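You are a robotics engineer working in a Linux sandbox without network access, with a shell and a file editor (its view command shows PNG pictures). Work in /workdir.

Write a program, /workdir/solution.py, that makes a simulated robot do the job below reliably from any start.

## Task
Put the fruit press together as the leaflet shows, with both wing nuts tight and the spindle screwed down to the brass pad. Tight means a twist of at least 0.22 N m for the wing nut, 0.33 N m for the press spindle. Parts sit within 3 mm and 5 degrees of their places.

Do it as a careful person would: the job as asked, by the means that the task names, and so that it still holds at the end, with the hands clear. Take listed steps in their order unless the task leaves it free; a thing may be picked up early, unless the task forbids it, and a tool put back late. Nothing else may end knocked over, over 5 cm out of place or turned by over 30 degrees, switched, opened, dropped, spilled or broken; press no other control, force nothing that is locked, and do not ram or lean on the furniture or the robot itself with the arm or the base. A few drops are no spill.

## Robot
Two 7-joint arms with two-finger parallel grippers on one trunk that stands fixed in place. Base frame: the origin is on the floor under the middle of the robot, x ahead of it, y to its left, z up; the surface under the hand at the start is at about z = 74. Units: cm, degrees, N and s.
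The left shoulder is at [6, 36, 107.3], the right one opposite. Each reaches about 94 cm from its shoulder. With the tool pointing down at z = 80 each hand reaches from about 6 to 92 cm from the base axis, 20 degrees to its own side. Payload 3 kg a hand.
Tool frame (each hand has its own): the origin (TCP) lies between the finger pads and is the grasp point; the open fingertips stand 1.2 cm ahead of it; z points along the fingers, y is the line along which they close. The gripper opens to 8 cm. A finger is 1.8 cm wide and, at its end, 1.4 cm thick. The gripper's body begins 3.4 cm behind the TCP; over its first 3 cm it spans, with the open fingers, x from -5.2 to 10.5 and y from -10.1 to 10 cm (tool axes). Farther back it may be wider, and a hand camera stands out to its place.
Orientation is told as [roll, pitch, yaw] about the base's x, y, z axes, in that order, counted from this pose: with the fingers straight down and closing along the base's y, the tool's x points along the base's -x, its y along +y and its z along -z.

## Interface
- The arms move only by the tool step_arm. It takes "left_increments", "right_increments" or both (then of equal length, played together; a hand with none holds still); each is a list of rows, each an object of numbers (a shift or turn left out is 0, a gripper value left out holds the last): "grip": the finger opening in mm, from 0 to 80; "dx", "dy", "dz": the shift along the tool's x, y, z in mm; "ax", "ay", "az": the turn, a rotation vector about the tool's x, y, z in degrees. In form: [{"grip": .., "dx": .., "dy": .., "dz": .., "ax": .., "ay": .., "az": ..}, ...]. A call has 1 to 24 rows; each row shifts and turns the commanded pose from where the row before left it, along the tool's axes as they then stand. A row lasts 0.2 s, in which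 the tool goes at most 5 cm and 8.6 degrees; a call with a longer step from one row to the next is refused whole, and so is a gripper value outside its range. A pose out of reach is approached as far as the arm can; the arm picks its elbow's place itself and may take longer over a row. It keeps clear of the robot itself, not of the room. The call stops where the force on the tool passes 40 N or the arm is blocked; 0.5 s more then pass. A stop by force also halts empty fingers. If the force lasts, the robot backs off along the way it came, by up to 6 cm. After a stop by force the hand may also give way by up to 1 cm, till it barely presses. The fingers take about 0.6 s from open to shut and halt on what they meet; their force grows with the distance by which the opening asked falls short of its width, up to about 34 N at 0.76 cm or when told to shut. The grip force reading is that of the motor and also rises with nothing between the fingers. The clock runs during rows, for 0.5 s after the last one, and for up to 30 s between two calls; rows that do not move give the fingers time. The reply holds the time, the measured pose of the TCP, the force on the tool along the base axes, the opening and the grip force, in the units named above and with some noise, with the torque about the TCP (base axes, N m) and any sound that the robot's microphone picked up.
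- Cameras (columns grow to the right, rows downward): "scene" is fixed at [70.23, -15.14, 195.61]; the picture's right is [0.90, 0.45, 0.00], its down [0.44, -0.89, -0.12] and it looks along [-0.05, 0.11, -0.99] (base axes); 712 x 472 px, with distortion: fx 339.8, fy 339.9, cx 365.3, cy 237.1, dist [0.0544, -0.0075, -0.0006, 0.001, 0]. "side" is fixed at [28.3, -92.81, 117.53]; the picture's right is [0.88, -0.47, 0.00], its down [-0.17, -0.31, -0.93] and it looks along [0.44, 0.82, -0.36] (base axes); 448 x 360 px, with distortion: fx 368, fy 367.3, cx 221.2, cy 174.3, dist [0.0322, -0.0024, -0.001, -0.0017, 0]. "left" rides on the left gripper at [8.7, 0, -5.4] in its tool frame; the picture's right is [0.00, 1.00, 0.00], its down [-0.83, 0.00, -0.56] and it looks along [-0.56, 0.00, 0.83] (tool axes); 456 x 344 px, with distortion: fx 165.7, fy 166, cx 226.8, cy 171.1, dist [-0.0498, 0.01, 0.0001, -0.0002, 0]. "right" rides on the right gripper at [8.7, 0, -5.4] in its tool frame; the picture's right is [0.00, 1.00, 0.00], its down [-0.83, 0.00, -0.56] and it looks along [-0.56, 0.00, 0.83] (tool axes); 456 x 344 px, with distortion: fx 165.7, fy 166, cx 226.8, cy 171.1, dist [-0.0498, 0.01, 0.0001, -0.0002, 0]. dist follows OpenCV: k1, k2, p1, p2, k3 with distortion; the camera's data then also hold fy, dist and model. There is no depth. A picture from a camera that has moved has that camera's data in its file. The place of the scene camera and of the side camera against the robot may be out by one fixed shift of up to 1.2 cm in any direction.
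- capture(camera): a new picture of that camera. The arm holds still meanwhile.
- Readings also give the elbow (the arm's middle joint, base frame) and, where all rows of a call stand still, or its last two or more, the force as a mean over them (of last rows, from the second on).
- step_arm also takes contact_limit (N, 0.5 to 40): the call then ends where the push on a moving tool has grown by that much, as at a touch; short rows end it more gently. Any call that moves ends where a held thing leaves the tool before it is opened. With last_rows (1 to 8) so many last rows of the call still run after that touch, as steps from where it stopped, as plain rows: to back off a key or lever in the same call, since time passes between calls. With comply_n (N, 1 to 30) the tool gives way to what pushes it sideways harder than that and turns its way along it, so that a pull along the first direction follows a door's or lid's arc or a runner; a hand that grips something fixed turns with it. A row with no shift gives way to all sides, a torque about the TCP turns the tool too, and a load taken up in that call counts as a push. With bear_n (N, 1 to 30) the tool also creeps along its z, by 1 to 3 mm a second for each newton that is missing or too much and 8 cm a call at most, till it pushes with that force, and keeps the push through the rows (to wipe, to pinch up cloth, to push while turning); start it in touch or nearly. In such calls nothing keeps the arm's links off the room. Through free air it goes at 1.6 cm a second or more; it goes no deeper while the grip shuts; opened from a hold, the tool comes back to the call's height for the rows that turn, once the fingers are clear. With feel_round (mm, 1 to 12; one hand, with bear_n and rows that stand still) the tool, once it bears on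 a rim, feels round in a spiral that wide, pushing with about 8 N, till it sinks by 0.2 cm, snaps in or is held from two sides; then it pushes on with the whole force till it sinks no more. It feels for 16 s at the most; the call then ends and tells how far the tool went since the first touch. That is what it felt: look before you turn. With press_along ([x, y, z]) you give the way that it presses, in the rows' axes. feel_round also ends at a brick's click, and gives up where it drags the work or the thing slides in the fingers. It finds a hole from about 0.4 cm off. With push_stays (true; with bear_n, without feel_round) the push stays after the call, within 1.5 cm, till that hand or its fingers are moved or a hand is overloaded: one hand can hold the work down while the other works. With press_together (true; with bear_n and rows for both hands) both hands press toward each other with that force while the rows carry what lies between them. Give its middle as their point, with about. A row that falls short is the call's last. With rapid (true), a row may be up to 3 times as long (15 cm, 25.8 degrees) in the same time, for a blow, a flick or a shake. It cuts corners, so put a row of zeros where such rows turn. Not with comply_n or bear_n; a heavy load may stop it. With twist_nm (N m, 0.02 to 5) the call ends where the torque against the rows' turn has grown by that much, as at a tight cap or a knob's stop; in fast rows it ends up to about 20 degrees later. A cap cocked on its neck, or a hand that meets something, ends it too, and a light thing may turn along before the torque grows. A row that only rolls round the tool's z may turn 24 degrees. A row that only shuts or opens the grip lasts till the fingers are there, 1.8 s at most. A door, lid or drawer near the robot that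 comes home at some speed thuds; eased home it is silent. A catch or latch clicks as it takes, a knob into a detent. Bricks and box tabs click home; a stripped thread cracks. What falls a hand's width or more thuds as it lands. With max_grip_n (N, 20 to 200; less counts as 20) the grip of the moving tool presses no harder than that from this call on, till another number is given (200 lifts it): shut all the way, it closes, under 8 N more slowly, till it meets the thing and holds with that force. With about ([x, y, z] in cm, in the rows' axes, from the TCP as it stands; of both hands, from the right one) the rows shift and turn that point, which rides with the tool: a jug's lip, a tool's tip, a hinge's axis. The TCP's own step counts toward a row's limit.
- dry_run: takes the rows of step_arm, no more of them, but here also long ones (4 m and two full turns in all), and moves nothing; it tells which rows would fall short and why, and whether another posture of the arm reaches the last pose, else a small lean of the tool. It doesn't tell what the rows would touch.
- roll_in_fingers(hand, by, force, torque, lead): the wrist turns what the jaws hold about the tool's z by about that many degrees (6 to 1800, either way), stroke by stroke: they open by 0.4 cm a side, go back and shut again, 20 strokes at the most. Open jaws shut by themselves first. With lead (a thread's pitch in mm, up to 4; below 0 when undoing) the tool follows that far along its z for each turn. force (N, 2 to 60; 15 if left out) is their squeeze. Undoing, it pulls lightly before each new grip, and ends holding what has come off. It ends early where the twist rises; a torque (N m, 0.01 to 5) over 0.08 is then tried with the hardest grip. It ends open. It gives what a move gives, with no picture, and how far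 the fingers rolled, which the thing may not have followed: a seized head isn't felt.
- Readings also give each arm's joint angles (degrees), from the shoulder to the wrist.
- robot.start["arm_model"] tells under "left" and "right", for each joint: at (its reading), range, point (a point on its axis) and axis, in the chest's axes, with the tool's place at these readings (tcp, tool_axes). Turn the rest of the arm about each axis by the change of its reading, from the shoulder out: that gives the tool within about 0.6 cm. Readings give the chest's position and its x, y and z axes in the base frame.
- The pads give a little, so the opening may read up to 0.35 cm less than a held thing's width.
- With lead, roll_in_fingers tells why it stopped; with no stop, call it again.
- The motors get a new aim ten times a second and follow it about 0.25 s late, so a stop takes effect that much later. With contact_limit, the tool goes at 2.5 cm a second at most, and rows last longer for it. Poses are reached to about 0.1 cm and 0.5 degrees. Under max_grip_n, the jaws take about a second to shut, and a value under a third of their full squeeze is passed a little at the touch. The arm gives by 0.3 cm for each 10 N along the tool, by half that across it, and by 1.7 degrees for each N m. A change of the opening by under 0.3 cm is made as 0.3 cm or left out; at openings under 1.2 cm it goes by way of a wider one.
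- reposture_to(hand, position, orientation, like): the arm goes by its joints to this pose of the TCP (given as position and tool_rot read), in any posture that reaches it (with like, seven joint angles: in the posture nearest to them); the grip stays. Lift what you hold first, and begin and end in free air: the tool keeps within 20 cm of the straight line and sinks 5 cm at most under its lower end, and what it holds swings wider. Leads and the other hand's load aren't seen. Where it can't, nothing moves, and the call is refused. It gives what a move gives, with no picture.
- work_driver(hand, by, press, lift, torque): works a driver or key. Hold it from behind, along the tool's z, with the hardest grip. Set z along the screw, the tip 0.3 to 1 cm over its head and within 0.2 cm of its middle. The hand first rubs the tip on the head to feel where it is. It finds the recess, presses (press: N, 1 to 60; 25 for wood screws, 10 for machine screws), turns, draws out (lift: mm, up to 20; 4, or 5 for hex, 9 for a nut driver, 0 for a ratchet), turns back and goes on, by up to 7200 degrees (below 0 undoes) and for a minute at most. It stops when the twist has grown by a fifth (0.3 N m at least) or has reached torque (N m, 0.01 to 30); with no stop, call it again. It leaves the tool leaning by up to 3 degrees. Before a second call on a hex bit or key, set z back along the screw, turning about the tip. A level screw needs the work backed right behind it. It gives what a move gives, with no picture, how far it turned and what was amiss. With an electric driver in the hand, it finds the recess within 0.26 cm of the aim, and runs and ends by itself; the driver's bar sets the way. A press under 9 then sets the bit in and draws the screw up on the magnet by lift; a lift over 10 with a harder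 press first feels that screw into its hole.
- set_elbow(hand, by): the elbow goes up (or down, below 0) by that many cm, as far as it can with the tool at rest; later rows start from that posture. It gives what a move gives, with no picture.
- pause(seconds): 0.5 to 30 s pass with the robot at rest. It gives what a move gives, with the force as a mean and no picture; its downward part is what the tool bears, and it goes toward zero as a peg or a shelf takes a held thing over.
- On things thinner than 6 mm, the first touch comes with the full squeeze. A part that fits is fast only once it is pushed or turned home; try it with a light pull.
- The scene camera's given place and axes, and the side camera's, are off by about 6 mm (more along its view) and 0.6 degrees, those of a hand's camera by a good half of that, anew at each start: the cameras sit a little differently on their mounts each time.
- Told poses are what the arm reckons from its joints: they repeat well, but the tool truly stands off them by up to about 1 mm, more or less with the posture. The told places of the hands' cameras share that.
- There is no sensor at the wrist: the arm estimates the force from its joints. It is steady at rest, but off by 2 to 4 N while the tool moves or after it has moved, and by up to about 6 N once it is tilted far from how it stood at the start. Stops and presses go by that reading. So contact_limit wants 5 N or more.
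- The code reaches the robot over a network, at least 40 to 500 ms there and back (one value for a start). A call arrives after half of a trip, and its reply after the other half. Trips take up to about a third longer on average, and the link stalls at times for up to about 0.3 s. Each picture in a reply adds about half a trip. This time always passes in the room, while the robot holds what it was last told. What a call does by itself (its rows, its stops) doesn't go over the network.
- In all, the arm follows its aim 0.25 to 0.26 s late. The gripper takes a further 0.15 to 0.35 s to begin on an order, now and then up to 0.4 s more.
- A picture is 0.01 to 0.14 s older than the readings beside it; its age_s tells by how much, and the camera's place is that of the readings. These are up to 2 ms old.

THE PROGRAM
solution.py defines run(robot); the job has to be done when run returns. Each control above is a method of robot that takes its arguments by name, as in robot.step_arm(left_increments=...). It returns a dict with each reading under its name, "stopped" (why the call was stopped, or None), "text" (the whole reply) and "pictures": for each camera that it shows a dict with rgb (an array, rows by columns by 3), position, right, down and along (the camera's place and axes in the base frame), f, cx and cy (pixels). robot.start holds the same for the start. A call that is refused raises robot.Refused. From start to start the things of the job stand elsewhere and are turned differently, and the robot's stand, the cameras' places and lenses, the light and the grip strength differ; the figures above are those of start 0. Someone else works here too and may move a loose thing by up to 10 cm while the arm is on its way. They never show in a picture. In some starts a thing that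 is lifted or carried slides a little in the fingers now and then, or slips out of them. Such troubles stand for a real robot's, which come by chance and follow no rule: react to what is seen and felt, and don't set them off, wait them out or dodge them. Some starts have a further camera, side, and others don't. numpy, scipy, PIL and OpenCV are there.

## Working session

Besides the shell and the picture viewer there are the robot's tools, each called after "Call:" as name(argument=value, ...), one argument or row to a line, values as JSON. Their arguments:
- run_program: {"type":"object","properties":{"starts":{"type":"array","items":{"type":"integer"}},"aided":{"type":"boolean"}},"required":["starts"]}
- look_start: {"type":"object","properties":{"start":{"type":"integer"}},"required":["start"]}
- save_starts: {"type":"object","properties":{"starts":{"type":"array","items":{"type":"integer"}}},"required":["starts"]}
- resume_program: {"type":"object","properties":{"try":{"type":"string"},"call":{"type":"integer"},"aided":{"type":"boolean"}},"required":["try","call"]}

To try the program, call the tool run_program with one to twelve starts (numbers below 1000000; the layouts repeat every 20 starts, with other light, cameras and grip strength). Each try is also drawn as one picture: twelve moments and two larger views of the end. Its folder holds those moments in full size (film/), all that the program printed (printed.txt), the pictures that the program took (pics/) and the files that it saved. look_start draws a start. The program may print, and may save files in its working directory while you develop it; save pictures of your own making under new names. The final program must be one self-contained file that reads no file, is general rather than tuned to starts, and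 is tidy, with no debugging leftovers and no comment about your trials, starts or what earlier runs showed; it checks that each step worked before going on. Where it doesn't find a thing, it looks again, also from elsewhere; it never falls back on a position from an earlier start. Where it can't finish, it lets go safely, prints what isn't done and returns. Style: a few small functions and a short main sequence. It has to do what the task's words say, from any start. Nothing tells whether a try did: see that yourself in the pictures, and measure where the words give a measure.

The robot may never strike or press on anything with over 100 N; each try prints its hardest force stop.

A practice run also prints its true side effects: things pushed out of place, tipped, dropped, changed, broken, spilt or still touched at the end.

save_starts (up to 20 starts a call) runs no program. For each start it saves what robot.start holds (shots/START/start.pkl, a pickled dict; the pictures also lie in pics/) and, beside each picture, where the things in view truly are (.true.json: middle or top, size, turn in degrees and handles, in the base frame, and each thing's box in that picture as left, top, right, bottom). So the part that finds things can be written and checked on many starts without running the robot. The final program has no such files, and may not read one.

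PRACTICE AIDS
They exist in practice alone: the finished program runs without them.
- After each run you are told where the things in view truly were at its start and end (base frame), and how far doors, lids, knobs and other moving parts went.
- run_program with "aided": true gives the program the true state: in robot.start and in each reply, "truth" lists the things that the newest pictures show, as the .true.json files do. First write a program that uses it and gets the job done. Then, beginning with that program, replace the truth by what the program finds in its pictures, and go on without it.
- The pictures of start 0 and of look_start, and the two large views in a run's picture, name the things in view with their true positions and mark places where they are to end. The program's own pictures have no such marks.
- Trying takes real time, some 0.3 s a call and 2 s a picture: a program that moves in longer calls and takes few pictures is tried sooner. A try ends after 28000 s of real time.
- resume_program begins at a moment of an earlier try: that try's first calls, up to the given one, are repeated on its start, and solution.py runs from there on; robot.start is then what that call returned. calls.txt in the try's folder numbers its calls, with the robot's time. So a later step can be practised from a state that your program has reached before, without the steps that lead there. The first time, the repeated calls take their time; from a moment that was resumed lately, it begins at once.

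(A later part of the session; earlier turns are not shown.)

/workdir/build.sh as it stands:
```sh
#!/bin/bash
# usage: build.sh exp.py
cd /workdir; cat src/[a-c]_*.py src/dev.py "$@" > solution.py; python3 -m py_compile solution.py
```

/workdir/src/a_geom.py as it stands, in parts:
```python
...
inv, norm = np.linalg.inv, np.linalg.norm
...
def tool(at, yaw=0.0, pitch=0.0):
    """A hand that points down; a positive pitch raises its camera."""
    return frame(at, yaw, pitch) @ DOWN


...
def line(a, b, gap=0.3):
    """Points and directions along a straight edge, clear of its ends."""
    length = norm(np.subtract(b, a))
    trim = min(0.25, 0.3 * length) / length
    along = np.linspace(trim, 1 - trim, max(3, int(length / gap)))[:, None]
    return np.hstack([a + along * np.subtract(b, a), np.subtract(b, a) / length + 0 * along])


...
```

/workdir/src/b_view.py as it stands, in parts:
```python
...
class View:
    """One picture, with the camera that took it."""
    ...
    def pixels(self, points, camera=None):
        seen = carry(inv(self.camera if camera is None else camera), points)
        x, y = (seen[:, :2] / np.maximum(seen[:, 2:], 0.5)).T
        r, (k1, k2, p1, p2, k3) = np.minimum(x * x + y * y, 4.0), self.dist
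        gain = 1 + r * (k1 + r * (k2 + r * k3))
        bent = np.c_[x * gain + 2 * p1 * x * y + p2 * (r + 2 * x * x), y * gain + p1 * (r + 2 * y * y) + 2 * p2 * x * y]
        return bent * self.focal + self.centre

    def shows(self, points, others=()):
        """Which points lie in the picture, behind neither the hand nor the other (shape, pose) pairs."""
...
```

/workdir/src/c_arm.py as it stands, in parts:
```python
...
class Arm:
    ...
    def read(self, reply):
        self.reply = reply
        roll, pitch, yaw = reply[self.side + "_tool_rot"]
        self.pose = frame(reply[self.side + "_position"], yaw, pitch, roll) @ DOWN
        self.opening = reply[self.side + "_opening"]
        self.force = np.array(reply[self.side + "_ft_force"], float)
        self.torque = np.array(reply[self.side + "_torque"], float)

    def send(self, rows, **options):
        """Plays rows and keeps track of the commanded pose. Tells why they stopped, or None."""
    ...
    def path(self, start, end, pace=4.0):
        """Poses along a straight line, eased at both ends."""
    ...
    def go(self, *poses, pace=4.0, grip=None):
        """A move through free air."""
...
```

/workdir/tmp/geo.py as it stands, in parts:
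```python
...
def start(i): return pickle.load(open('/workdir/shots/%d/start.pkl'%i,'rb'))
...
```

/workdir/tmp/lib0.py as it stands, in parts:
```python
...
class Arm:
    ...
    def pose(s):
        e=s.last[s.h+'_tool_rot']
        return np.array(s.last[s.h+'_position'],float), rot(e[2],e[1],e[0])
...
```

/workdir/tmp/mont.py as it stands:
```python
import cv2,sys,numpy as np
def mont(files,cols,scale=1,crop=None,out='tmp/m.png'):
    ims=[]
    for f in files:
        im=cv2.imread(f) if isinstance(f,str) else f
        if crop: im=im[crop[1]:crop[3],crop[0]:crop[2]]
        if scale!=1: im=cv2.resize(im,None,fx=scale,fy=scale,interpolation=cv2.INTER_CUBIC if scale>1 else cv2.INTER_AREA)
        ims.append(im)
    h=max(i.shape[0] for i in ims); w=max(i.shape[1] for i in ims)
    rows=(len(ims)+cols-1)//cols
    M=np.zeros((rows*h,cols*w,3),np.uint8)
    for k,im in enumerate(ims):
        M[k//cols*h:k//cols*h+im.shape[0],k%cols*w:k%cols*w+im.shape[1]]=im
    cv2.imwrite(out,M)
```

View /workdir/tmp/a.png

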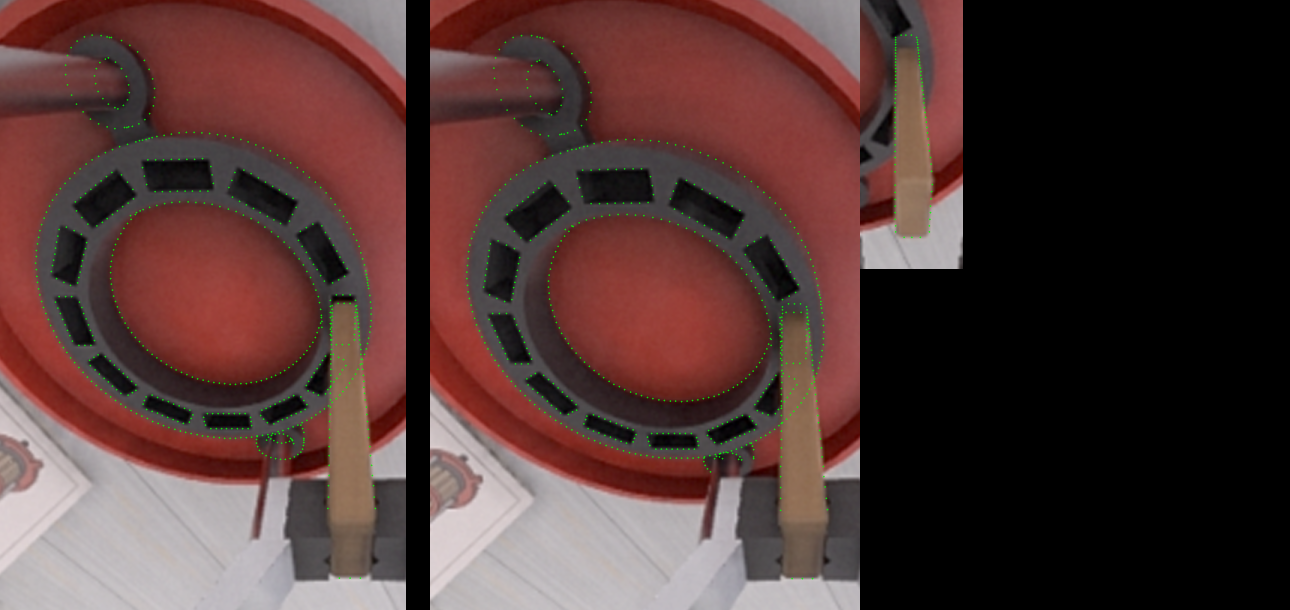

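```bash
cd /workdir && cat > tmp/r1.py <<'E'
import json,numpy as np,glob,pickle
for i in range(20):
    T={}
    for f in glob.glob(f'shots/{i}/pics/*.true.json'):
        d=json.load(open(f))
        for t in (d if isinstance(d,list) else d.get('things',d)):
            T.setdefault(t['name'],[]).append(t)
    s=pickle.load(open(f'shots/{i}/start.pkl','rb'))
    c=np.array(s['chest position'])
    def P(n):
        if n not in T: return None
        t=T[n][0]; return np.array(t.get('middle',t.get('top')))[:2]
    L=c[:2]+[6,36];R=c[:2]+[6,-36]
    out=f'{i:2d} chest {c.round(1)} '
    for n,S in (('press pan',L),('press pan',R),('socket ring',L),('top hoop',R),('beech ram',R)):
        p=P(n); out+=f' | {n[-4:]} '+('-' if p is None else f'{p.round(0)} {np.linalg.norm(p-S):.0f}')
    print(out)
s=pickle.load(open('shots/0/start.pkl','rb'))
print(s['arm_model']['left'])
E
python3 tmp/r1.py
```

```text
Traceback (most recent call last):
  File "/workdir/tmp/r1.py", line 16, in <module>
    p=P(n); out+=f' | {n[-4:]} '+('-' if p is None else f'{p.round(0)} {np.linalg.norm(p-S):.0f}')
  File "/workdir/tmp/r1.py", line 12, in P
    t=T[n][0]; return np.array(t.get('middle',t.get('top')))[:2]
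                      ~~~~~~~~~~~~~~~~~~~~~~~~~~~~~~~~~~~~~~^^^^
IndexError: too many indices for array: array is 0-dimensional, but 1 were indexed
```

```bash
cd /workdir && head -c 700 shots/0/pics/*scene.true.json
```

```text
{"time_s": 0.0, "things": [{"name": "press pan", "centre": [72.9, 1.4, 82.9], "size": [23.8, 26.1, 17.8], "yaw": -93.0, "tilt": 0, "foot_top_z": [74.0, 91.8], "box": [357, 204, 429, 273]}, {"name": "socket ring", "centre": [85.6, 43.7, 75.0], "size": [21.2, 14.5, 2.0], "yaw": 129.0, "tilt": 0, "foot_top_z": [74.0, 76.0], "box": [452, 123, 495, 178]}, {"name": "oak stave", "centre": [58.5, 44.2, 79.6], "size": [2.4, 1.0, 10.0], "yaw": -92.0, "tilt": 0, "foot_top_z": [74.6, 84.6], "box": [406, 101, 413, 119]}, {"name": "oak stave", "centre": [58.3, 39.6, 79.6], "size": [2.4, 1.0, 10.0], "yaw": -92.0, "tilt": 0, "foot_top_z": [74.6, 84.6], "box": [399, 112, 407, 129]}, {"name": "oak stave", "ce
```

```bash
cd /workdir && sed -i "s/t.get('middle',t.get('top'))/t['centre']/" tmp/r1.py && python3 tmp/r1.py
```

```text
 0 chest [  0.    0.  107.3]  |  pan [73.  1.] 75 |  pan [73.  1.] 77 | ring [86. 44.] 80 | hoop [ 89. -27.] 84 |  ram [ 79. -49.] 74
 1 chest [ -0.   -0.  107.3]  |  pan [67.  2.] 70 |  pan [67.  2.] 72 | ring [76. 44.] 70 | hoop [ 78. -23.] 73 |  ram [ 74. -45.] 68
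 2 chest [  0.   -0.  107.3]  |  pan [51. -1.] 58 |  pan [51. -1.] 57 | ring [62. 35.] 56 | hoop [ 56. -24.] 52 |  ram [ 64. -42.] 58
 3 chest [ -0.    0.  107.3]  |  pan [74.  0.] 77 |  pan [74.  0.] 77 | ring [92. 36.] 86 | hoop [ 87. -22.] 82 |  ram [ 85. -46.] 80
 4 chest [ -0.   -0.  107.3]  |  pan [62.  2.] 65 |  pan [62.  2.] 67 | ring [65. 43.] 60 | hoop [ 67. -22.] 63 |  ram [ 64. -38.] 58
 5 chest [  0.    0.  107.3]  |  pan [62. -5.] 70 |  pan [62. -5.] 64 | ring [73. 16.] 70 | hoop [ 78. -28.] 72 |  ram [ 72. -44.] 66
 6 chest [ -0.    0.  107.3]  |  pan [66. -2.] 71 |  pan [66. -2.] 69 | ring [70. 29.] 64 | hoop [ 80. -26.] 75 |  ram [ 85. -44.] 79
 7 chest [ -0.   -0.  107.3]  |  pan [58.  6.] 60 |  pan [58.  6.] 67 | ring [61. 36.] 55 | hoop [ 62. -17.] 59 |  ram [ 74. -41.] 68
 8 chest [ -0.    0.  107.3]  |  pan [60. -5.] 68 |  pan [60. -5.] 63 | ring [72. 19.] 68 | hoop [ 78. -37.] 72 |  ram [ 78. -55.] 75
 9 chest [  0.   -0.  107.3]  |  pan [ 68. -10.] 77 |  pan [ 68. -10.] 67 | ring [76. 23.] 71 | hoop [ 70. -32.] 65 |  ram [ 79. -52.] 75
10 chest [ -0.    0.  107.3]  |  pan [60. -5.] 68 |  pan [60. -5.] 63 | ring [68. 21.] 63 | hoop [ 72. -30.] 66 |  ram [ 66. -56.] 64
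11 chest [ -0.   -0.  107.3]  |  pan [60. -4.] 67 |  pan [60. -4.] 63 | ring [65. 30.] 59 | hoop [ 67. -27.] 62 |  ram [ 65. -41.] 59
12 chest [ -0.   -0.  107.3]  |  pan [65. -5.] 72 |  pan [65. -5.] 66 | ring [66. 21.] 62 | hoop [ 69. -28.] 64 |  ram [ 72. -47.] 67
13 chest [ -0.   -0.  107.3]  |  pan [70. -4.] 75 |  pan [70. -4.] 71 | ring [73. 26.] 67 | hoop [ 76. -28.] 71 |  ram [ 79. -43.] 73
14 chest [ -0.   -0.  107.3]  |  pan [53.  6.] 56 |  pan [53.  6.] 63 | ring [60. 46.] 55 | hoop [ 58. -22.] 54 |  ram [ 67. -38.] 61
15 chest [  0.    0.  107.3]  |  pan [49. -4.] 58 |  pan [49. -4.] 54 | ring [58. 31.] 53 | hoop [ 60. -26.] 55 |  ram [ 61. -42.] 55
16 chest [  0.    0.  107.3]  |  pan [54.  3.] 58 |  pan [54.  3.] 62 | ring [60. 31.] 55 | hoop [ 61. -18.] 58 |  ram [ 56. -43.] 51
17 chest [ -0.   -0.  107.3]  |  pan [63. -4.] 70 |  pan [63. -4.] 65 | ring [64. 30.] 58 | hoop [ 72. -29.] 67 |  ram [ 76. -47.] 71
18 chest [ -0.   -0.  107.3]  |  pan [58.  2.] 62 |  pan [58.  2.] 64 | ring [72. 29.] 66 | hoop [ 68. -21.] 64 |  ram [ 79. -38.] 73
19 chest [  0.   -0.  107.3]  |  pan [51. -3.] 60 |  pan [51. -3.] 56 | ring [65. 29.] 59 | hoop [ 67. -28.] 62 |  ram [ 66. -51.] 62
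{'at': [1.22, -9.33, 4.48, 138.08, 0.94, 51.21, 5.05], 'range': [[-164.0, 164.0], [-99.0, 99.0], [-164.0, 164.0], [6.0, 174.0], [-164.0, 164.0], [-33.0, 179.0], [-209.0, 119.0]], 'point': [[6.0, 36.0, 0.0], [6.0, 36.0, 0.0], [0.88, 36.11, 31.18], [8.98, 35.29, 32.52], [43.93, 32.06, 14.9], [43.93, 32.06, 14.9], [52.7, 31.29, 4.2]], 'axis': [[0.0, 0.0, -1.0], [0.0213, 0.9998, 0.0], [0.1621, -0.0035, -0.9868], [0.0983, 0.9951, 0.0127], [-0.7766, 0.0687, 0.6263], [0.0881, 0.9961, -0.0001], [-0.0002, 0.0001, 1.0]], 'slides': [False, False, False, False, False, False, False], 'tcp': [52.7, 31.29, -5.8], 'tool_axes': [[-1.0, 0.0, -0.0002], [0.0, 1.0, -0.0001], [0.0002, -0.0001, -1.0]]}
```

```bash
cd /workdir && cat > tmp/sv.py <<'E'
def run(robot):
    L=Arm(robot,'left');R=Arm(robot,'right');out=[]
    def shot(A,at,yaw,p):
        A.go(tool(at,yaw,p));A.send([{}]);pic=robot.capture(camera=A.side)['pictures'][A.side]
        out.append((A.side,A.pose.copy(),A.opening,pic))
    L.go(tool((45,42,105),0,25))
    shot(R,(46,-10,104),0,25);shot(R,(68,-36,104),0,20);shot(R,(44,-42,104),0,25)
    shot(L,(44,36,104),0,25);shot(L,(68,30,104),0,20);shot(L,(55,4,106),0,25)
    L.go(tool((30,50,105)));R.go(tool((30,-50,105)))
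    pic=robot.capture(camera='scene')['pictures']['scene']
    pickle.dump((out,pic),open('survey.pkl','wb'))
E
./build.sh tmp/sv.py
```

```text
(no output)
```

Call:
run_program(
  starts=[0,1,2,3,4,5,6,7,8,9,10,11],
)

```text
start 0: the program ran to its end; ended at 24 s after 22 calls; force stops 0; side effects: none; picture: runs/008_start0/film.png
truly, at the start (base frame, cm): press pan middle [72.9, 1.4, 82.9], turned -93.0 degrees; socket ring middle [85.6, 43.7, 75.0], turned 129.0 degrees; oak stave middle [58.5, 44.2, 79.6], turned -92.0 degrees; oak stave middle [58.3, 39.6, 79.6], turned -92.0 degrees; oak stave middle [58.1, 35.0, 79.6], turned -92.0 degrees; oak stave middle [57.9, 30.4, 79.6], turned -92.0 degrees; oak stave middle [57.8, 25.8, 79.6], turned -92.0 degrees; oak stave middle [57.6, 21.2, 79.6], turned -92.0 degrees; oak stave middle [64.5, 44.0, 79.6], turned -92.0 degrees; oak stave middle [64.3, 39.4, 79.6], turned -92.0 degrees; oak stave middle [64.1, 34.8, 79.6], turned -92.0 degrees; oak stave middle [63.9, 30.2, 79.6], turned -92.0 degrees; oak stave middle [63.7, 25.6, 79.6], turned -92.0 degrees; oak stave middle [63.6, 21.0, 79.6], turned -92.0 degrees; top hoop middle [89.1, -27.4, 74.7], turned 139.0 degrees; beech ram middle [79.2, -49.2, 79.4], turned -119.0 degrees
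truly, at the end (base frame, cm): press pan middle [72.9, 1.4, 82.9], turned -93.0 degrees; socket ring middle [85.6, 43.7, 75.0], turned 129.0 degrees; oak stave middle [58.5, 44.2, 79.6], turned -92.0 degrees; oak stave middle [58.3, 39.6, 79.6], turned -92.0 degrees; oak stave middle [58.1, 35.0, 79.6], turned -92.0 degrees; oak stave middle [57.9, 30.4, 79.6], turned -92.0 degrees; oak stave middle [57.8, 25.8, 79.6], turned -92.0 degrees; oak stave middle [57.6, 21.2, 79.6], turned -92.0 degrees; oak stave middle [64.5, 44.0, 79.6], turned -92.0 degrees; oak stave middle [64.3, 39.4, 79.6], turned -92.0 degrees; oak stave middle [64.1, 34.8, 79.6], turned -92.0 degrees; oak stave middle [63.9, 30.2, 79.6], turned -92.0 degrees; oak stave middle [63.7, 25.6, 79.6], turned -92.0 degrees; oak stave middle [63.6, 21.0, 79.6], turned -92.0 degrees; top hoop middle [89.1, -27.4, 74.7], turned 139.0 degrees; beech ram middle [79.2, -49.2, 79.4], turned -119.0 degrees

start 1: the program ran to its end; ended at 27 s after 22 calls; force stops 0; side effects: none; picture: runs/008_start1/film.png
truly, at the start (base frame, cm): press pan middle [67.0, 1.5, 82.9], turned -99.0 degrees; socket ring middle [75.5, 44.3, 75.0], turned 30.0 degrees; oak stave middle [47.6, 44.4, 79.6], turned -91.0 degrees; oak stave middle [47.5, 39.8, 79.6], turned -91.0 degrees; oak stave middle [47.4, 35.2, 79.6], turned -91.0 degrees; oak stave middle [47.3, 30.6, 79.6], turned -91.0 degrees; oak stave middle [47.1, 26.0, 79.6], turned -91.0 degrees; oak stave middle [47.0, 21.4, 79.6], turned -91.0 degrees; oak stave middle [53.6, 44.2, 79.6], turned -91.0 degrees; oak stave middle [53.5, 39.6, 79.6], turned -91.0 degrees; oak stave middle [53.4, 35.0, 79.6], turned -91.0 degrees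; oak stave middle [53.3, 30.4, 79.6], turned -91.0 degrees; oak stave middle [53.1, 25.8, 79.6], turned -91.0 degrees; oak stave middle [53.0, 21.2, 79.6], turned -91.0 degrees; top hoop middle [77.5, -23.4, 74.7], turned -82.0 degrees; beech ram middle [73.9, -44.6, 79.4], turned 36.0 degrees
truly, at the end (base frame, cm): press pan middle [67.0, 1.5, 82.9], turned -99.0 degrees; socket ring middle [75.5, 44.3, 75.0], turned 30.0 degrees; oak stave middle [47.6, 44.4, 79.6], turned -91.0 degrees; oak stave middle [47.5, 39.8, 79.6], turned -91.0 degrees; oak stave middle [47.4, 35.2, 79.6], turned -91.0 degrees; oak stave middle [47.3, 30.6, 79.6], turned -91.0 degrees; oak stave middle [47.1, 26.0, 79.6], turned -91.0 degrees; oak stave middle [47.0, 21.4, 79.6], turned -91.0 degrees; oak stave middle [53.6, 44.2, 79.6], turned -91.0 degrees; oak stave middle [53.5, 39.6, 79.6], turned -91.0 degrees; oak stave middle [53.4, 35.0, 79.6], turned -91.0 degrees; oak stave middle [53.3, 30.4, 79.6], turned -91.0 degrees; oak stave middle [53.1, 25.8, 79.6], turned -91.0 degrees; oak stave middle [53.0, 21.2, 79.6], turned -91.0 degrees; top hoop middle [77.5, -23.4, 74.7], turned -82.0 degrees; beech ram middle [73.9, -44.6, 79.4], turned 36.0 degrees

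start 2: the program ran to its end; ended at 25 s after 22 calls; force stops 0; side effects: none; picture: runs/008_start2/film.png
truly, at the start (base frame, cm): press pan middle [50.9, -0.7, 82.9], turned -91.0 degrees; socket ring middle [62.1, 35.0, 75.0], turned -16.0 degrees; oak stave middle [36.8, 47.1, 79.6], turned -101.0 degrees; oak stave middle [36.0, 42.6, 79.6], turned -101.0 degrees; oak stave middle [35.1, 38.1, 79.6], turned -101.0 degrees; oak stave middle [34.2, 33.6, 79.6], turned -101.0 degrees; oak stave middle [33.3, 29.1, 79.6], turned -101.0 degrees; oak stave middle [32.4, 24.6, 79.6], turned -101.0 degrees; oak stave middle [42.7, 46.0, 79.6], turned -101.0 degrees; oak stave middle [41.8, 41.5, 79.6], turned -101.0 degrees; oak stave middle [41.0, 37.0, 79.6], turned -101.0 degrees; oak stave middle [40.1, 32.5, 79.6], turned -101.0 degrees; oak stave middle [39.2, 27.9, 79.6], turned -101.0 degrees; oak stave middle [38.3, 23.4, 79.6], turned -101.0 degrees; top hoop middle [56.5, -23.7, 74.7], turned -92.0 degrees; beech ram middle [64.2, -41.6, 79.4], turned 47.0 degrees
truly, at the end (base frame, cm): press pan middle [50.9, -0.7, 82.9], turned -91.0 degrees; socket ring middle [62.1, 35.0, 75.0], turned -16.0 degrees; oak stave middle [36.8, 47.1, 79.6], turned -101.0 degrees; oak stave middle [36.0, 42.6, 79.6], turned -101.0 degrees; oak stave middle [35.1, 38.1, 79.6], turned -101.0 degrees; oak stave middle [34.2, 33.6, 79.6], turned -101.0 degrees; oak stave middle [33.3, 29.1, 79.6], turned -101.0 degrees; oak stave middle [32.4, 24.6, 79.6], turned -101.0 degrees; oak stave middle [42.7, 46.0, 79.6], turned -101.0 degrees; oak stave middle [41.8, 41.5, 79.6], turned -101.0 degrees; oak stave middle [41.0, 37.0, 79.6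], turned -101.0 degrees; oak stave middle [40.1, 32.5, 79.6], turned -101.0 degrees; oak stave middle [39.2, 27.9, 79.6], turned -101.0 degrees; oak stave middle [38.3, 23.4, 79.6], turned -101.0 degrees; top hoop middle [56.5, -23.7, 74.7], turned -92.0 degrees; beech ram middle [64.2, -41.6, 79.4], turned 47.0 degrees

start 3: the program ran to its end; ended at 26 s after 22 calls; force stops 0; side effects: none; picture: runs/008_start3/film.png
truly, at the start (base frame, cm): press pan middle [73.7, 0.0, 82.9], turned -95.0 degrees; socket ring middle [92.2, 35.8, 75.0], turned 134.0 degrees; oak stave middle [57.9, 45.1, 79.6], turned -86.0 degrees; oak stave middle [58.2, 40.5, 79.6], turned -86.0 degrees; oak stave middle [58.5, 35.9, 79.6], turned -86.0 degrees; oak stave middle [58.8, 31.3, 79.6], turned -86.0 degrees; oak stave middle [59.1, 26.7, 79.6], turned -86.0 degrees; oak stave middle [59.4, 22.1, 79.6], turned -86.0 degrees; oak stave middle [63.9, 45.5, 79.6], turned -86.0 degrees; oak stave middle [64.2, 40.9, 79.6], turned -86.0 degrees; oak stave middle [64.5, 36.3, 79.6], turned -86.0 degrees; oak stave middle [64.8, 31.7, 79.6], turned -86.0 degrees; oak stave middle [65.1, 27.1, 79.6], turned -86.0 degrees; oak stave middle [65.4, 22.5, 79.6], turned -86.0 degrees; top hoop middle [86.8, -22.5, 74.7], turned -90.0 degrees; beech ram middle [85.3, -45.5, 79.4], turned -165.0 degrees
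truly, at the end (base frame, cm): press pan middle [73.7, 0.0, 82.9], turned -95.0 degrees; socket ring middle [92.2, 35.8, 75.0], turned 134.0 degrees; oak stave middle [57.9, 45.1, 79.6], turned -86.0 degrees; oak stave middle [58.2, 40.5, 79.6], turned -86.0 degrees; oak stave middle [58.5, 35.9, 79.6], turned -86.0 degrees; oak stave middle [58.8, 31.3, 79.6], turned -86.0 degrees; oak stave middle [59.1, 26.7, 79.6], turned -86.0 degrees; oak stave middle [59.4, 22.1, 79.6], turned -86.0 degrees; oak stave middle [63.9, 45.5, 79.6], turned -86.0 degrees; oak stave middle [64.2, 40.9, 79.6], turned -86.0 degrees; oak stave middle [64.5, 36.3, 79.6], turned -86.0 degrees; oak stave middle [64.8, 31.7, 79.6], turned -86.0 degrees; oak stave middle [65.1, 27.1, 79.6], turned -86.0 degrees; oak stave middle [65.4, 22.5, 79.6], turned -86.0 degrees; top hoop middle [86.8, -22.5, 74.7], turned -90.0 degrees; beech ram middle [85.3, -45.5, 79.4], turned -165.0 degrees

start 4: the program ran to its end; ended at 27 s after 22 calls; force stops 0; side effects: none; picture: runs/008_start4/film.png
truly, at the start (base frame, cm): press pan middle [61.8, 1.8, 82.9], turned -94.0 degrees; socket ring middle [65.1, 43.1, 75.0], turned -11.0 degrees; oak stave middle [37.4, 43.1, 79.6], turned -89.0 degrees; oak stave middle [37.5, 38.5, 79.6], turned -89.0 degrees; oak stave middle [37.5, 33.9, 79.6], turned -89.0 degrees; oak stave middle [37.6, 29.3, 79.6], turned -89.0 degrees; oak stave middle [37.7, 24.7, 79.6], turned -89.0 degrees; oak stave middle [37.8, 20.1, 79.6], turned -89.0 degrees; oak stave middle [43.4, 43.2, 79.6], turned -89.0 degrees; oak stave middle [43.5, 38.6, 79.6], turned -89.0 degrees; oak stave middle [43.5, 34.0, 79.6], turned -89.0 degrees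; oak stave middle [43.6, 29.4, 79.6], turned -89.0 degrees; oak stave middle [43.7, 24.8, 79.6], turned -89.0 degrees; oak stave middle [43.8, 20.2, 79.6], turned -89.0 degrees; top hoop middle [67.3, -22.2, 74.7], turned 162.0 degrees; beech ram middle [63.9, -38.5, 79.4], turned -177.0 degrees
truly, at the end (base frame, cm): press pan middle [61.8, 1.8, 82.9], turned -94.0 degrees; socket ring middle [65.1, 43.1, 75.0], turned -11.0 degrees; oak stave middle [37.4, 43.1, 79.6], turned -89.0 degrees; oak stave middle [37.5, 38.5, 79.6], turned -89.0 degrees; oak stave middle [37.5, 33.9, 79.6], turned -89.0 degrees; oak stave middle [37.6, 29.3, 79.6], turned -89.0 degrees; oak stave middle [37.7, 24.7, 79.6], turned -89.0 degrees; oak stave middle [37.8, 20.1, 79.6], turned -89.0 degrees; oak stave middle [43.4, 43.2, 79.6], turned -89.0 degrees; oak stave middle [43.5, 38.6, 79.6], turned -89.0 degrees; oak stave middle [43.5, 34.0, 79.6], turned -89.0 degrees; oak stave middle [43.6, 29.4, 79.6], turned -89.0 degrees; oak stave middle [43.7, 24.8, 79.6], turned -89.0 degrees; oak stave middle [43.8, 20.2, 79.6], turned -89.0 degrees; top hoop middle [67.3, -22.2, 74.7], turned 162.0 degrees; beech ram middle [63.9, -38.5, 79.4], turned -177.0 degrees

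start 5: the program ran to its end; ended at 32 s after 22 calls; force stops 0; side effects: none; picture: runs/008_start5/film.png
truly, at the start (base frame, cm): press pan middle [62.2, -5.1, 82.9], turned -89.0 degrees; socket ring middle [73.1, 16.5, 75.0], turned 1.0 degrees; oak stave middle [49.0, 40.2, 79.6], turned -86.0 degrees; oak stave middle [49.3, 35.6, 79.6], turned -86.0 degrees; oak stave middle [49.6, 31.1, 79.6], turned -86.0 degrees; oak stave middle [49.8, 26.5, 79.6], turned -86.0 degrees; oak stave middle [50.1, 21.9, 79.6], turned -86.0 degrees; oak stave middle [50.4, 17.3, 79.6], turned -86.0 degrees; oak stave middle [55.0, 40.6, 79.6], turned -86.0 degrees; oak stave middle [55.2, 36.0, 79.6], turned -86.0 degrees; oak stave middle [55.5, 31.4, 79.6], turned -86.0 degrees; oak stave middle [55.8, 26.9, 79.6], turned -86.0 degrees; oak stave middle [56.1, 22.3, 79.6], turned -86.0 degrees; oak stave middle [56.4, 17.7, 79.6], turned -86.0 degrees; top hoop middle [78.0, -27.7, 74.7], turned -79.0 degrees; beech ram middle [71.5, -43.8, 79.4], turned -92.0 degrees
truly, at the end (base frame, cm): press pan middle [62.2, -5.1, 82.9], turned -89.0 degrees; socket ring middle [73.1, 16.5, 75.0], turned 1.0 degrees; oak stave middle [49.0, 40.2, 79.6], turned -86.0 degrees; oak stave middle [49.3, 35.6, 79.6], turned -86.0 degrees; oak stave middle [49.6, 31.1, 79.6], turned -86.0 degrees; oak stave middle [49.8, 26.5, 79.6], turned -86.0 degrees; oak stave middle [50.1, 21.9, 79.6], turned -86.0 degrees; oak stave middle [50.4, 17.3, 79.6], turned -86.0 degrees; oak stave middle [55.0, 40.6, 79.6], turned -86.0 degrees; oak stave middle [55.2, 36.0, 79.6], turned -86.0 degrees; oak stave middle [55.5, 31.4, 79.6], turned -86.0 degrees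; oak stave middle [55.8, 26.9, 79.6], turned -86.0 degrees; oak stave middle [56.1, 22.3, 79.6], turned -86.0 degrees; oak stave middle [56.4, 17.7, 79.6], turned -86.0 degrees; top hoop middle [78.0, -27.7, 74.7], turned -79.0 degrees; beech ram middle [71.5, -43.8, 79.4], turned -92.0 degrees

start 6: the program ran to its end; ended at 25 s after 22 calls; force stops 0; side effects: none; picture: runs/008_start6/film.png
truly, at the start (base frame, cm): press pan middle [65.8, -2.1, 82.9], turned -91.0 degrees; socket ring middle [69.6, 28.6, 75.0], turned 92.0 degrees; oak stave middle [49.6, 37.8, 79.6], turned -93.0 degrees; oak stave middle [49.4, 33.2, 79.6], turned -93.0 degrees; oak stave middle [49.2, 28.6, 79.6], turned -93.0 degrees; oak stave middle [49.0, 24.1, 79.6], turned -93.0 degrees; oak stave middle [48.8, 19.5, 79.6], turned -93.0 degrees; oak stave middle [48.6, 14.9, 79.6], turned -93.0 degrees; oak stave middle [55.6, 37.6, 79.6], turned -93.0 degrees; oak stave middle [55.4, 33.0, 79.6], turned -93.0 degrees; oak stave middle [55.2, 28.4, 79.6], turned -93.0 degrees; oak stave middle [55.0, 23.8, 79.6], turned -93.0 degrees; oak stave middle [54.8, 19.2, 79.6], turned -93.0 degrees; oak stave middle [54.5, 14.6, 79.6], turned -93.0 degrees; top hoop middle [80.4, -26.0, 74.7], turned -89.0 degrees; beech ram middle [84.6, -43.7, 79.4], turned 63.0 degrees
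truly, at the end (base frame, cm): press pan middle [65.8, -2.1, 82.9], turned -91.0 degrees; socket ring middle [69.6, 28.6, 75.0], turned 92.0 degrees; oak stave middle [49.6, 37.8, 79.6], turned -93.0 degrees; oak stave middle [49.4, 33.2, 79.6], turned -93.0 degrees; oak stave middle [49.2, 28.6, 79.6], turned -93.0 degrees; oak stave middle [49.0, 24.1, 79.6], turned -93.0 degrees; oak stave middle [48.8, 19.5, 79.6], turned -93.0 degrees; oak stave middle [48.6, 14.9, 79.6], turned -93.0 degrees; oak stave middle [55.6, 37.6, 79.6], turned -93.0 degrees; oak stave middle [55.4, 33.0, 79.6], turned -93.0 degrees; oak stave middle [55.2, 28.4, 79.6], turned -93.0 degrees; oak stave middle [55.0, 23.8, 79.6], turned -93.0 degrees; oak stave middle [54.8, 19.2, 79.6], turned -93.0 degrees; oak stave middle [54.5, 14.6, 79.6], turned -93.0 degrees; top hoop middle [80.4, -26.0, 74.7], turned -89.0 degrees; beech ram middle [84.6, -43.7, 79.4], turned 63.0 degrees

start 7: the program ran to its end; ended at 26 s after 22 calls; force stops 0; side effects: none; picture: runs/008_start7/film.png
truly, at the start (base frame, cm): press pan middle [57.5, 6.1, 82.9], turned 84.0 degrees; socket ring middle [60.8, 36.4, 75.0], turned 32.0 degrees; oak stave middle [38.2, 49.6, 79.6], turned -94.0 degrees; oak stave middle [37.8, 45.0, 79.6], turned -94.0 degrees; oak stave middle [37.5, 40.4, 79.6], turned -94.0 degrees; oak stave middle [37.2, 35.8, 79.6], turned -94.0 degrees; oak stave middle [36.9, 31.2, 79.6], turned -94.0 degrees; oak stave middle [36.5, 26.6, 79.6], turned -94.0 degrees; oak stave middle [44.2, 49.1, 79.6], turned -94.0 degrees; oak stave middle [43.8, 44.6, 79.6], turned -94.0 degrees; oak stave middle [43.5, 40.0, 79.6], turned -94.0 degrees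; oak stave middle [43.2, 35.4, 79.6], turned -94.0 degrees; oak stave middle [42.8, 30.8, 79.6], turned -94.0 degrees; oak stave middle [42.5, 26.2, 79.6], turned -94.0 degrees; top hoop middle [62.0, -17.0, 74.7], turned -90.0 degrees; beech ram middle [74.0, -40.9, 79.4], turned 91.0 degrees
truly, at the end (base frame, cm): press pan middle [57.5, 6.1, 82.9], turned 84.0 degrees; socket ring middle [60.8, 36.4, 75.0], turned 32.0 degrees; oak stave middle [38.2, 49.6, 79.6], turned -94.0 degrees; oak stave middle [37.8, 45.0, 79.6], turned -94.0 degrees; oak stave middle [37.5, 40.4, 79.6], turned -94.0 degrees; oak stave middle [37.2, 35.8, 79.6], turned -94.0 degrees; oak stave middle [36.9, 31.2, 79.6], turned -94.0 degrees; oak stave middle [36.5, 26.6, 79.6], turned -94.0 degrees; oak stave middle [44.2, 49.1, 79.6], turned -94.0 degrees; oak stave middle [43.8, 44.6, 79.6], turned -94.0 degrees; oak stave middle [43.5, 40.0, 79.6], turned -94.0 degrees; oak stave middle [43.2, 35.4, 79.6], turned -94.0 degrees; oak stave middle [42.8, 30.8, 79.6], turned -94.0 degrees; oak stave middle [42.5, 26.2, 79.6], turned -94.0 degrees; top hoop middle [62.0, -17.0, 74.7], turned -90.0 degrees; beech ram middle [74.0, -40.9, 79.4], turned 91.0 degrees

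start 8: the program ran to its end; ended at 30 s after 22 calls; force stops 0; side effects: none; picture: runs/008_start8/film.png
truly, at the start (base frame, cm): press pan middle [60.5, -4.8, 82.9], turned -90.0 degrees; socket ring middle [71.8, 19.3, 75.0], turned -172.0 degrees; oak stave middle [49.7, 34.5, 79.6], turned -91.0 degrees; oak stave middle [49.6, 29.9, 79.6], turned -91.0 degrees; oak stave middle [49.5, 25.3, 79.6], turned -91.0 degrees; oak stave middle [49.5, 20.7, 79.6], turned -91.0 degrees; oak stave middle [49.4, 16.1, 79.6], turned -91.0 degrees; oak stave middle [49.3, 11.5, 79.6], turned -91.0 degrees; oak stave middle [55.7, 34.4, 79.6], turned -91.0 degrees; oak stave middle [55.6, 29.8, 79.6], turned -91.0 degrees; oak stave middle [55.5, 25.2, 79.6], turned -91.0 degrees; oak stave middle [55.5, 20.6, 79.6], turned -91.0 degrees; oak stave middle [55.4, 16.0, 79.6], turned -91.0 degrees; oak stave middle [55.3, 11.4, 79.6], turned -91.0 degrees; top hoop middle [78.2, -37.3, 74.7], turned 1.0 degrees; beech ram middle [78.1, -54.8, 79.4], turned -71.0 degrees
truly, at the end (base frame, cm): press pan middle [60.5, -4.8, 82.9], turned -90.0 degrees; socket ring middle [71.8, 19.3, 75.0], turned -172.0 degrees; oak stave middle [49.7, 34.5, 79.6], turned -91.0 degrees; oak stave middle [49.6, 29.9, 79.6], turned -91.0 degrees; oak stave middle [49.5, 25.3, 79.6], turned -91.0 degrees; oak stave middle [49.5, 20.7, 79.6], turned -91.0 degrees; oak stave middle [49.4, 16.1, 79.6], turned -91.0 degrees; oak stave middle [49.3, 11.5, 79.6], turned -91.0 degrees; oak stave middle [55.7, 34.4, 79.6], turned -91.0 degrees; oak stave middle [55.6, 29.8, 79.6], turned -91.0 degrees; oak stave middle [55.5, 25.2, 79.6], turned -91.0 degrees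; oak stave middle [55.5, 20.6, 79.6], turned -91.0 degrees; oak stave middle [55.4, 16.0, 79.6], turned -91.0 degrees; oak stave middle [55.3, 11.4, 79.6], turned -91.0 degrees; top hoop middle [78.2, -37.3, 74.7], turned 1.0 degrees; beech ram middle [78.1, -54.8, 79.4], turned -71.0 degrees

start 9: the program ran to its end; ended at 27 s after 22 calls; force stops 0; side effects: none; picture: runs/008_start9/film.png
truly, at the start (base frame, cm): press pan middle [67.9, -10.2, 82.9], turned -86.0 degrees; socket ring middle [75.6, 22.9, 75.0], turned 104.0 degrees; oak stave middle [49.7, 38.0, 79.6], turned -94.0 degrees; oak stave middle [49.4, 33.4, 79.6], turned -94.0 degrees; oak stave middle [49.1, 28.8, 79.6], turned -94.0 degrees; oak stave middle [48.8, 24.2, 79.6], turned -94.0 degrees; oak stave middle [48.5, 19.6, 79.6], turned -94.0 degrees; oak stave middle [48.2, 15.0, 79.6], turned -94.0 degrees; oak stave middle [55.7, 37.6, 79.6], turned -94.0 degrees; oak stave middle [55.4, 33.0, 79.6], turned -94.0 degrees; oak stave middle [55.1, 28.4, 79.6], turned -94.0 degrees; oak stave middle [54.8, 23.8, 79.6], turned -94.0 degrees; oak stave middle [54.5, 19.2, 79.6], turned -94.0 degrees; oak stave middle [54.2, 14.6, 79.6], turned -94.0 degrees; top hoop middle [70.4, -31.9, 74.7], turned 180.0 degrees; beech ram middle [79.0, -51.5, 79.4], turned -48.0 degrees
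truly, at the end (base frame, cm): press pan middle [67.9, -10.2, 82.9], turned -86.0 degrees; socket ring middle [75.6, 22.9, 75.0], turned 104.0 degrees; oak stave middle [49.7, 38.0, 79.6], turned -94.0 degrees; oak stave middle [49.4, 33.4, 79.6], turned -94.0 degrees; oak stave middle [49.1, 28.8, 79.6], turned -94.0 degrees; oak stave middle [48.8, 24.2, 79.6], turned -94.0 degrees; oak stave middle [48.5, 19.6, 79.6], turned -94.0 degrees; oak stave middle [48.2, 15.0, 79.6], turned -94.0 degrees; oak stave middle [55.7, 37.6, 79.6], turned -94.0 degrees; oak stave middle [55.4, 33.0, 79.6], turned -94.0 degrees; oak stave middle [55.1, 28.4, 79.6], turned -94.0 degrees; oak stave middle [54.8, 23.8, 79.6], turned -94.0 degrees; oak stave middle [54.5, 19.2, 79.6], turned -94.0 degrees; oak stave middle [54.2, 14.6, 79.6], turned -94.0 degrees; top hoop middle [70.4, -31.9, 74.7], turned 180.0 degrees; beech ram middle [79.0, -51.5, 79.4], turned -48.0 degrees

start 10: the program ran to its end; ended at 28 s after 22 calls; force stops 0; side effects: none; picture: runs/008_start10/film.png
truly, at the start (base frame, cm): press pan middle [60.3, -5.0, 82.9], turned -91.0 degrees; socket ring middle [67.6, 21.1, 75.0], turned 101.0 degrees; oak stave middle [47.4, 41.5, 79.6], turned -88.0 degrees; oak stave middle [47.6, 36.9, 79.6], turned -88.0 degrees; oak stave middle [47.8, 32.3, 79.6], turned -88.0 degrees; oak stave middle [48.0, 27.7, 79.6], turned -88.0 degrees; oak stave middle [48.1, 23.1, 79.6], turned -88.0 degrees; oak stave middle [48.3, 18.5, 79.6], turned -88.0 degrees; oak stave middle [53.4, 41.7, 79.6], turned -88.0 degrees; oak stave middle [53.6, 37.1, 79.6], turned -88.0 degrees; oak stave middle [53.8, 32.5, 79.6], turned -88.0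 degrees; oak stave middle [54.0, 27.9, 79.6], turned -88.0 degrees; oak stave middle [54.1, 23.3, 79.6], turned -88.0 degrees; oak stave middle [54.3, 18.7, 79.6], turned -88.0 degrees; top hoop middle [71.5, -29.7, 74.7], turned 168.0 degrees; beech ram middle [66.5, -55.5, 79.4], turned 170.0 degrees
truly, at the end (base frame, cm): press pan middle [60.3, -5.0, 82.9], turned -91.0 degrees; socket ring middle [67.6, 21.1, 75.0], turned 101.0 degrees; oak stave middle [47.4, 41.5, 79.6], turned -88.0 degrees; oak stave middle [47.6, 36.9, 79.6], turned -88.0 degrees; oak stave middle [47.8, 32.3, 79.6], turned -88.0 degrees; oak stave middle [48.0, 27.7, 79.6], turned -88.0 degrees; oak stave middle [48.1, 23.1, 79.6], turned -88.0 degrees; oak stave middle [48.3, 18.5, 79.6], turned -88.0 degrees; oak stave middle [53.4, 41.7, 79.6], turned -88.0 degrees; oak stave middle [53.6, 37.1, 79.6], turned -88.0 degrees; oak stave middle [53.8, 32.5, 79.6], turned -88.0 degrees; oak stave middle [54.0, 27.9, 79.6], turned -88.0 degrees; oak stave middle [54.1, 23.3, 79.6], turned -88.0 degrees; oak stave middle [54.3, 18.7, 79.6], turned -88.0 degrees; top hoop middle [71.5, -29.7, 74.7], turned 168.0 degrees; beech ram middle [66.5, -55.5, 79.4], turned 170.0 degrees

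start 11: the program ran to its end; ended at 29 s after 22 calls; force stops 0; side effects: none; picture: runs/008_start11/film.png
truly, at the start (base frame, cm): press pan middle [59.8, -4.1, 82.9], turned 95.0 degrees; socket ring middle [65.0, 30.0, 75.0], turned 177.0 degrees; oak stave middle [44.4, 38.0, 79.6], turned -90.0 degrees; oak stave middle [44.4, 33.4, 79.6], turned -90.0 degrees; oak stave middle [44.4, 28.8, 79.6], turned -90.0 degrees; oak stave middle [44.5, 24.2, 79.6], turned -90.0 degrees; oak stave middle [44.5, 19.6, 79.6], turned -90.0 degrees; oak stave middle [44.5, 15.0, 79.6], turned -90.0 degrees; oak stave middle [50.4, 38.0, 79.6], turned -90.0 degrees; oak stave middle [50.4, 33.4, 79.6], turned -90.0 degrees; oak stave middle [50.4, 28.8, 79.6], turned -90.0 degrees; oak stave middle [50.5, 24.2, 79.6], turned -90.0 degrees; oak stave middle [50.5, 19.6, 79.6], turned -90.0 degrees; oak stave middle [50.5, 15.0, 79.6], turned -90.0 degrees; top hoop middle [67.0, -27.0, 74.7], turned -90.0 degrees; beech ram middle [65.0, -41.4, 79.4], turned -99.0 degrees
truly, at the end (base frame, cm): press pan middle [59.8, -4.1, 82.9], turned 95.0 degrees; socket ring middle [65.0, 30.0, 75.0], turned 177.0 degrees; oak stave middle [44.4, 38.0, 79.6], turned -90.0 degrees; oak stave middle [44.4, 33.4, 79.6], turned -90.0 degrees; oak stave middle [44.4, 28.8, 79.6], turned -90.0 degrees; oak stave middle [44.5, 24.2, 79.6], turned -90.0 degrees; oak stave middle [44.5, 19.6, 79.6], turned -90.0 degrees; oak stave middle [44.5, 15.0, 79.6], turned -90.0 degrees; oak stave middle [50.4, 38.0, 79.6], turned -90.0 degrees; oak stave middle [50.4, 33.4, 79.6], turned -90.0 degrees; oak stave middle [50.4, 28.8, 79.6], turned -90.0 degrees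; oak stave middle [50.5, 24.2, 79.6], turned -90.0 degrees; oak stave middle [50.5, 19.6, 79.6], turned -90.0 degrees; oak stave middle [50.5, 15.0, 79.6], turned -90.0 degrees; top hoop middle [67.0, -27.0, 74.7], turned -90.0 degrees; beech ram middle [65.0, -41.4, 79.4], turned -99.0 degrees
```

```bash
cd /workdir && python3 -c "
import sys,pickle; sys.path.insert(0,'tmp')
from mont import mont
ims=[]
for i in (3,8):
    o,s=pickle.load(open(f'runs/008_start{i}/survey.pkl','rb'))
    ims+=[p['rgb'][:,:,::-1].copy() for _,_,_,p in o]
mont(ims,3,out='tmp/a.png')"
```

```text
(no output)
```

View /workdir/tmp/a.png

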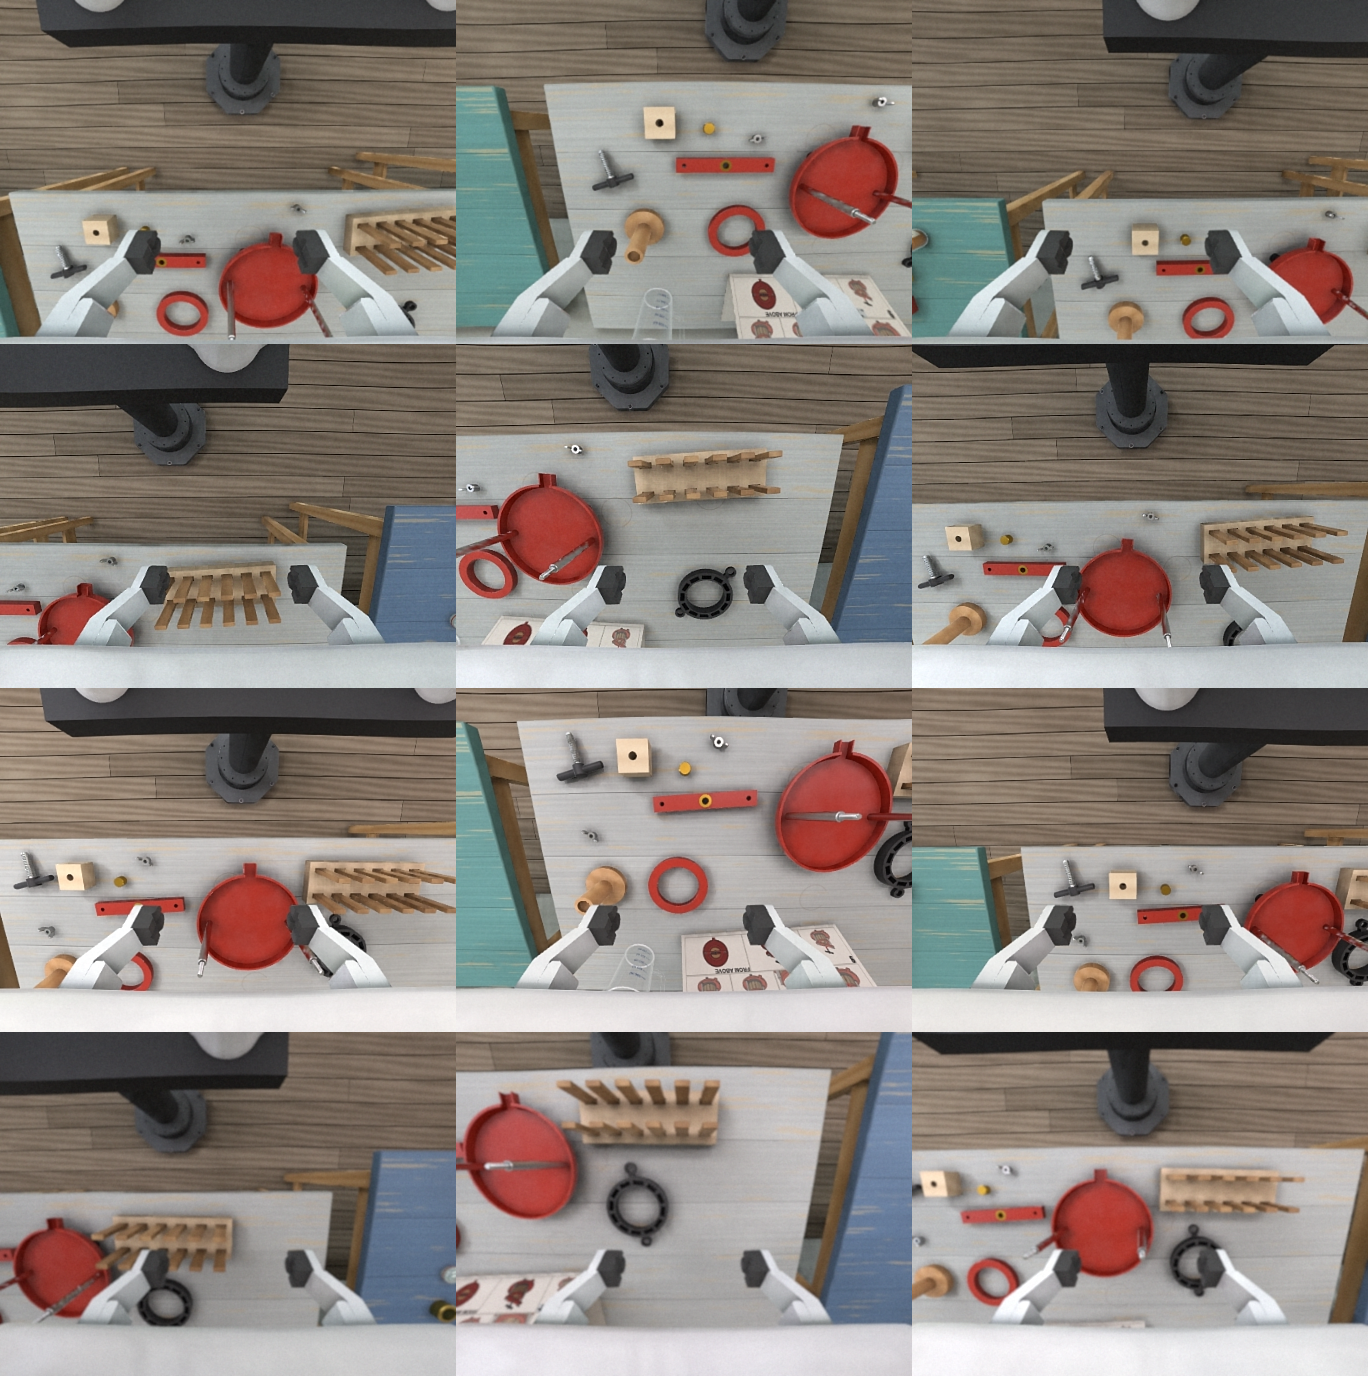

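```bash
cd /workdir && cat > tmp/sl.py <<'E'
import sys,pickle,glob; sys.path.insert(0,'/workdir/tmp')
exec(''.join(open(f).read() for f in sorted(glob.glob('/workdir/src/[a-f]_*.py')))+open('/workdir/src/dev.py').read())
from mont import mont
class FA:
    def __init__(s,pose,op): s.pose,s.opening,s.skew=pose,op,np.eye(4)
def survey_views(f):
    o,s=pickle.load(open(f,'rb')); return [View(p,FA(pose,op)) for _,pose,op,p in o],View(s)
E
cat > tmp/c1.py <<'E'
exec(open('tmp/sl.py').read())
ims=[]
for i in (0,3,5,8,9,11):
    V,S=survey_views(f'runs/008_start{i}/survey.pkl')
    for v in (V[1],V[4]):
        X,Y=np.meshgrid(np.arange(30,100,1.),np.arange(-60,60,1.));P=np.c_[X.ravel(),Y.ravel(),0*X.ravel()+74]
        P=P[v.shows(P)];uv=v.pixels(P).round().astype(int);c=v.soft[uv[:,1],uv[:,0]]
        c=c[(np.ptp(c,axis=1)<.2*c.max(1))&(c.max(1)>90)];t=np.median(c,0);print(i,t)
        n=np.log((v.soft+8)/(t+8));a=n[...,0]-n[...,1];b=n[...,1]-n[...,2];l=n[...,0]
        X,Y=np.meshgrid(np.arange(42,90,.2),np.arange(-55,55,.2));P=np.c_[X.ravel(),Y.ravel(),0*X.ravel()+74]
        P=P[v.shows(P)];uv=v.pixels(P).round().astype(int)
        if len(ims)==0: ims=[np.full((400,500,3),255,np.uint8) for _ in range(2)]
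        for k,(p,q) in enumerate(((a,b*250),(a,(l+1.3)*200))):
            ims[k][np.clip(350-q[uv[:,1],uv[:,0]].astype(int),0,399),np.clip((p[uv[:,1],uv[:,0]]*250+75).astype(int),0,499)]=v.rgb[uv[:,1],uv[:,0],::-1]
for k,im in enumerate(ims):
    for a in np.arange(0,1.7,.25): cv2.line(im,(int(75+250*a),0),(int(75+250*a),399),(0,200,0),1)
    for b in (np.arange(0,1.4,.25)*250 if k==0 else (np.arange(-1.5,.4,.5)+1.3)*200): cv2.line(im,(0,int(350-b)),(499,int(350-b)),(0,200,0),1)
mont(ims,2,out='tmp/a.png')
E
python3 tmp/c1.py
```

```text
0 [156.94 160.45 162.92]
0 [158.82 151.57 149.88]
3 [164.44 166.   160.83]
3 [159.55 161.51 158.  ]
5 [170.01 169.7  172.02]
5 [179.4  181.61 183.03]
8 [174.47 170.76 168.12]
8 [177.94 174.54 173.73]
9 [192.68 179.58 170.19]
9 [191.14 183.37 177.24]
11 [168.58 163.81 149.54]
11 [168.39 162.59 148.5 ]
```

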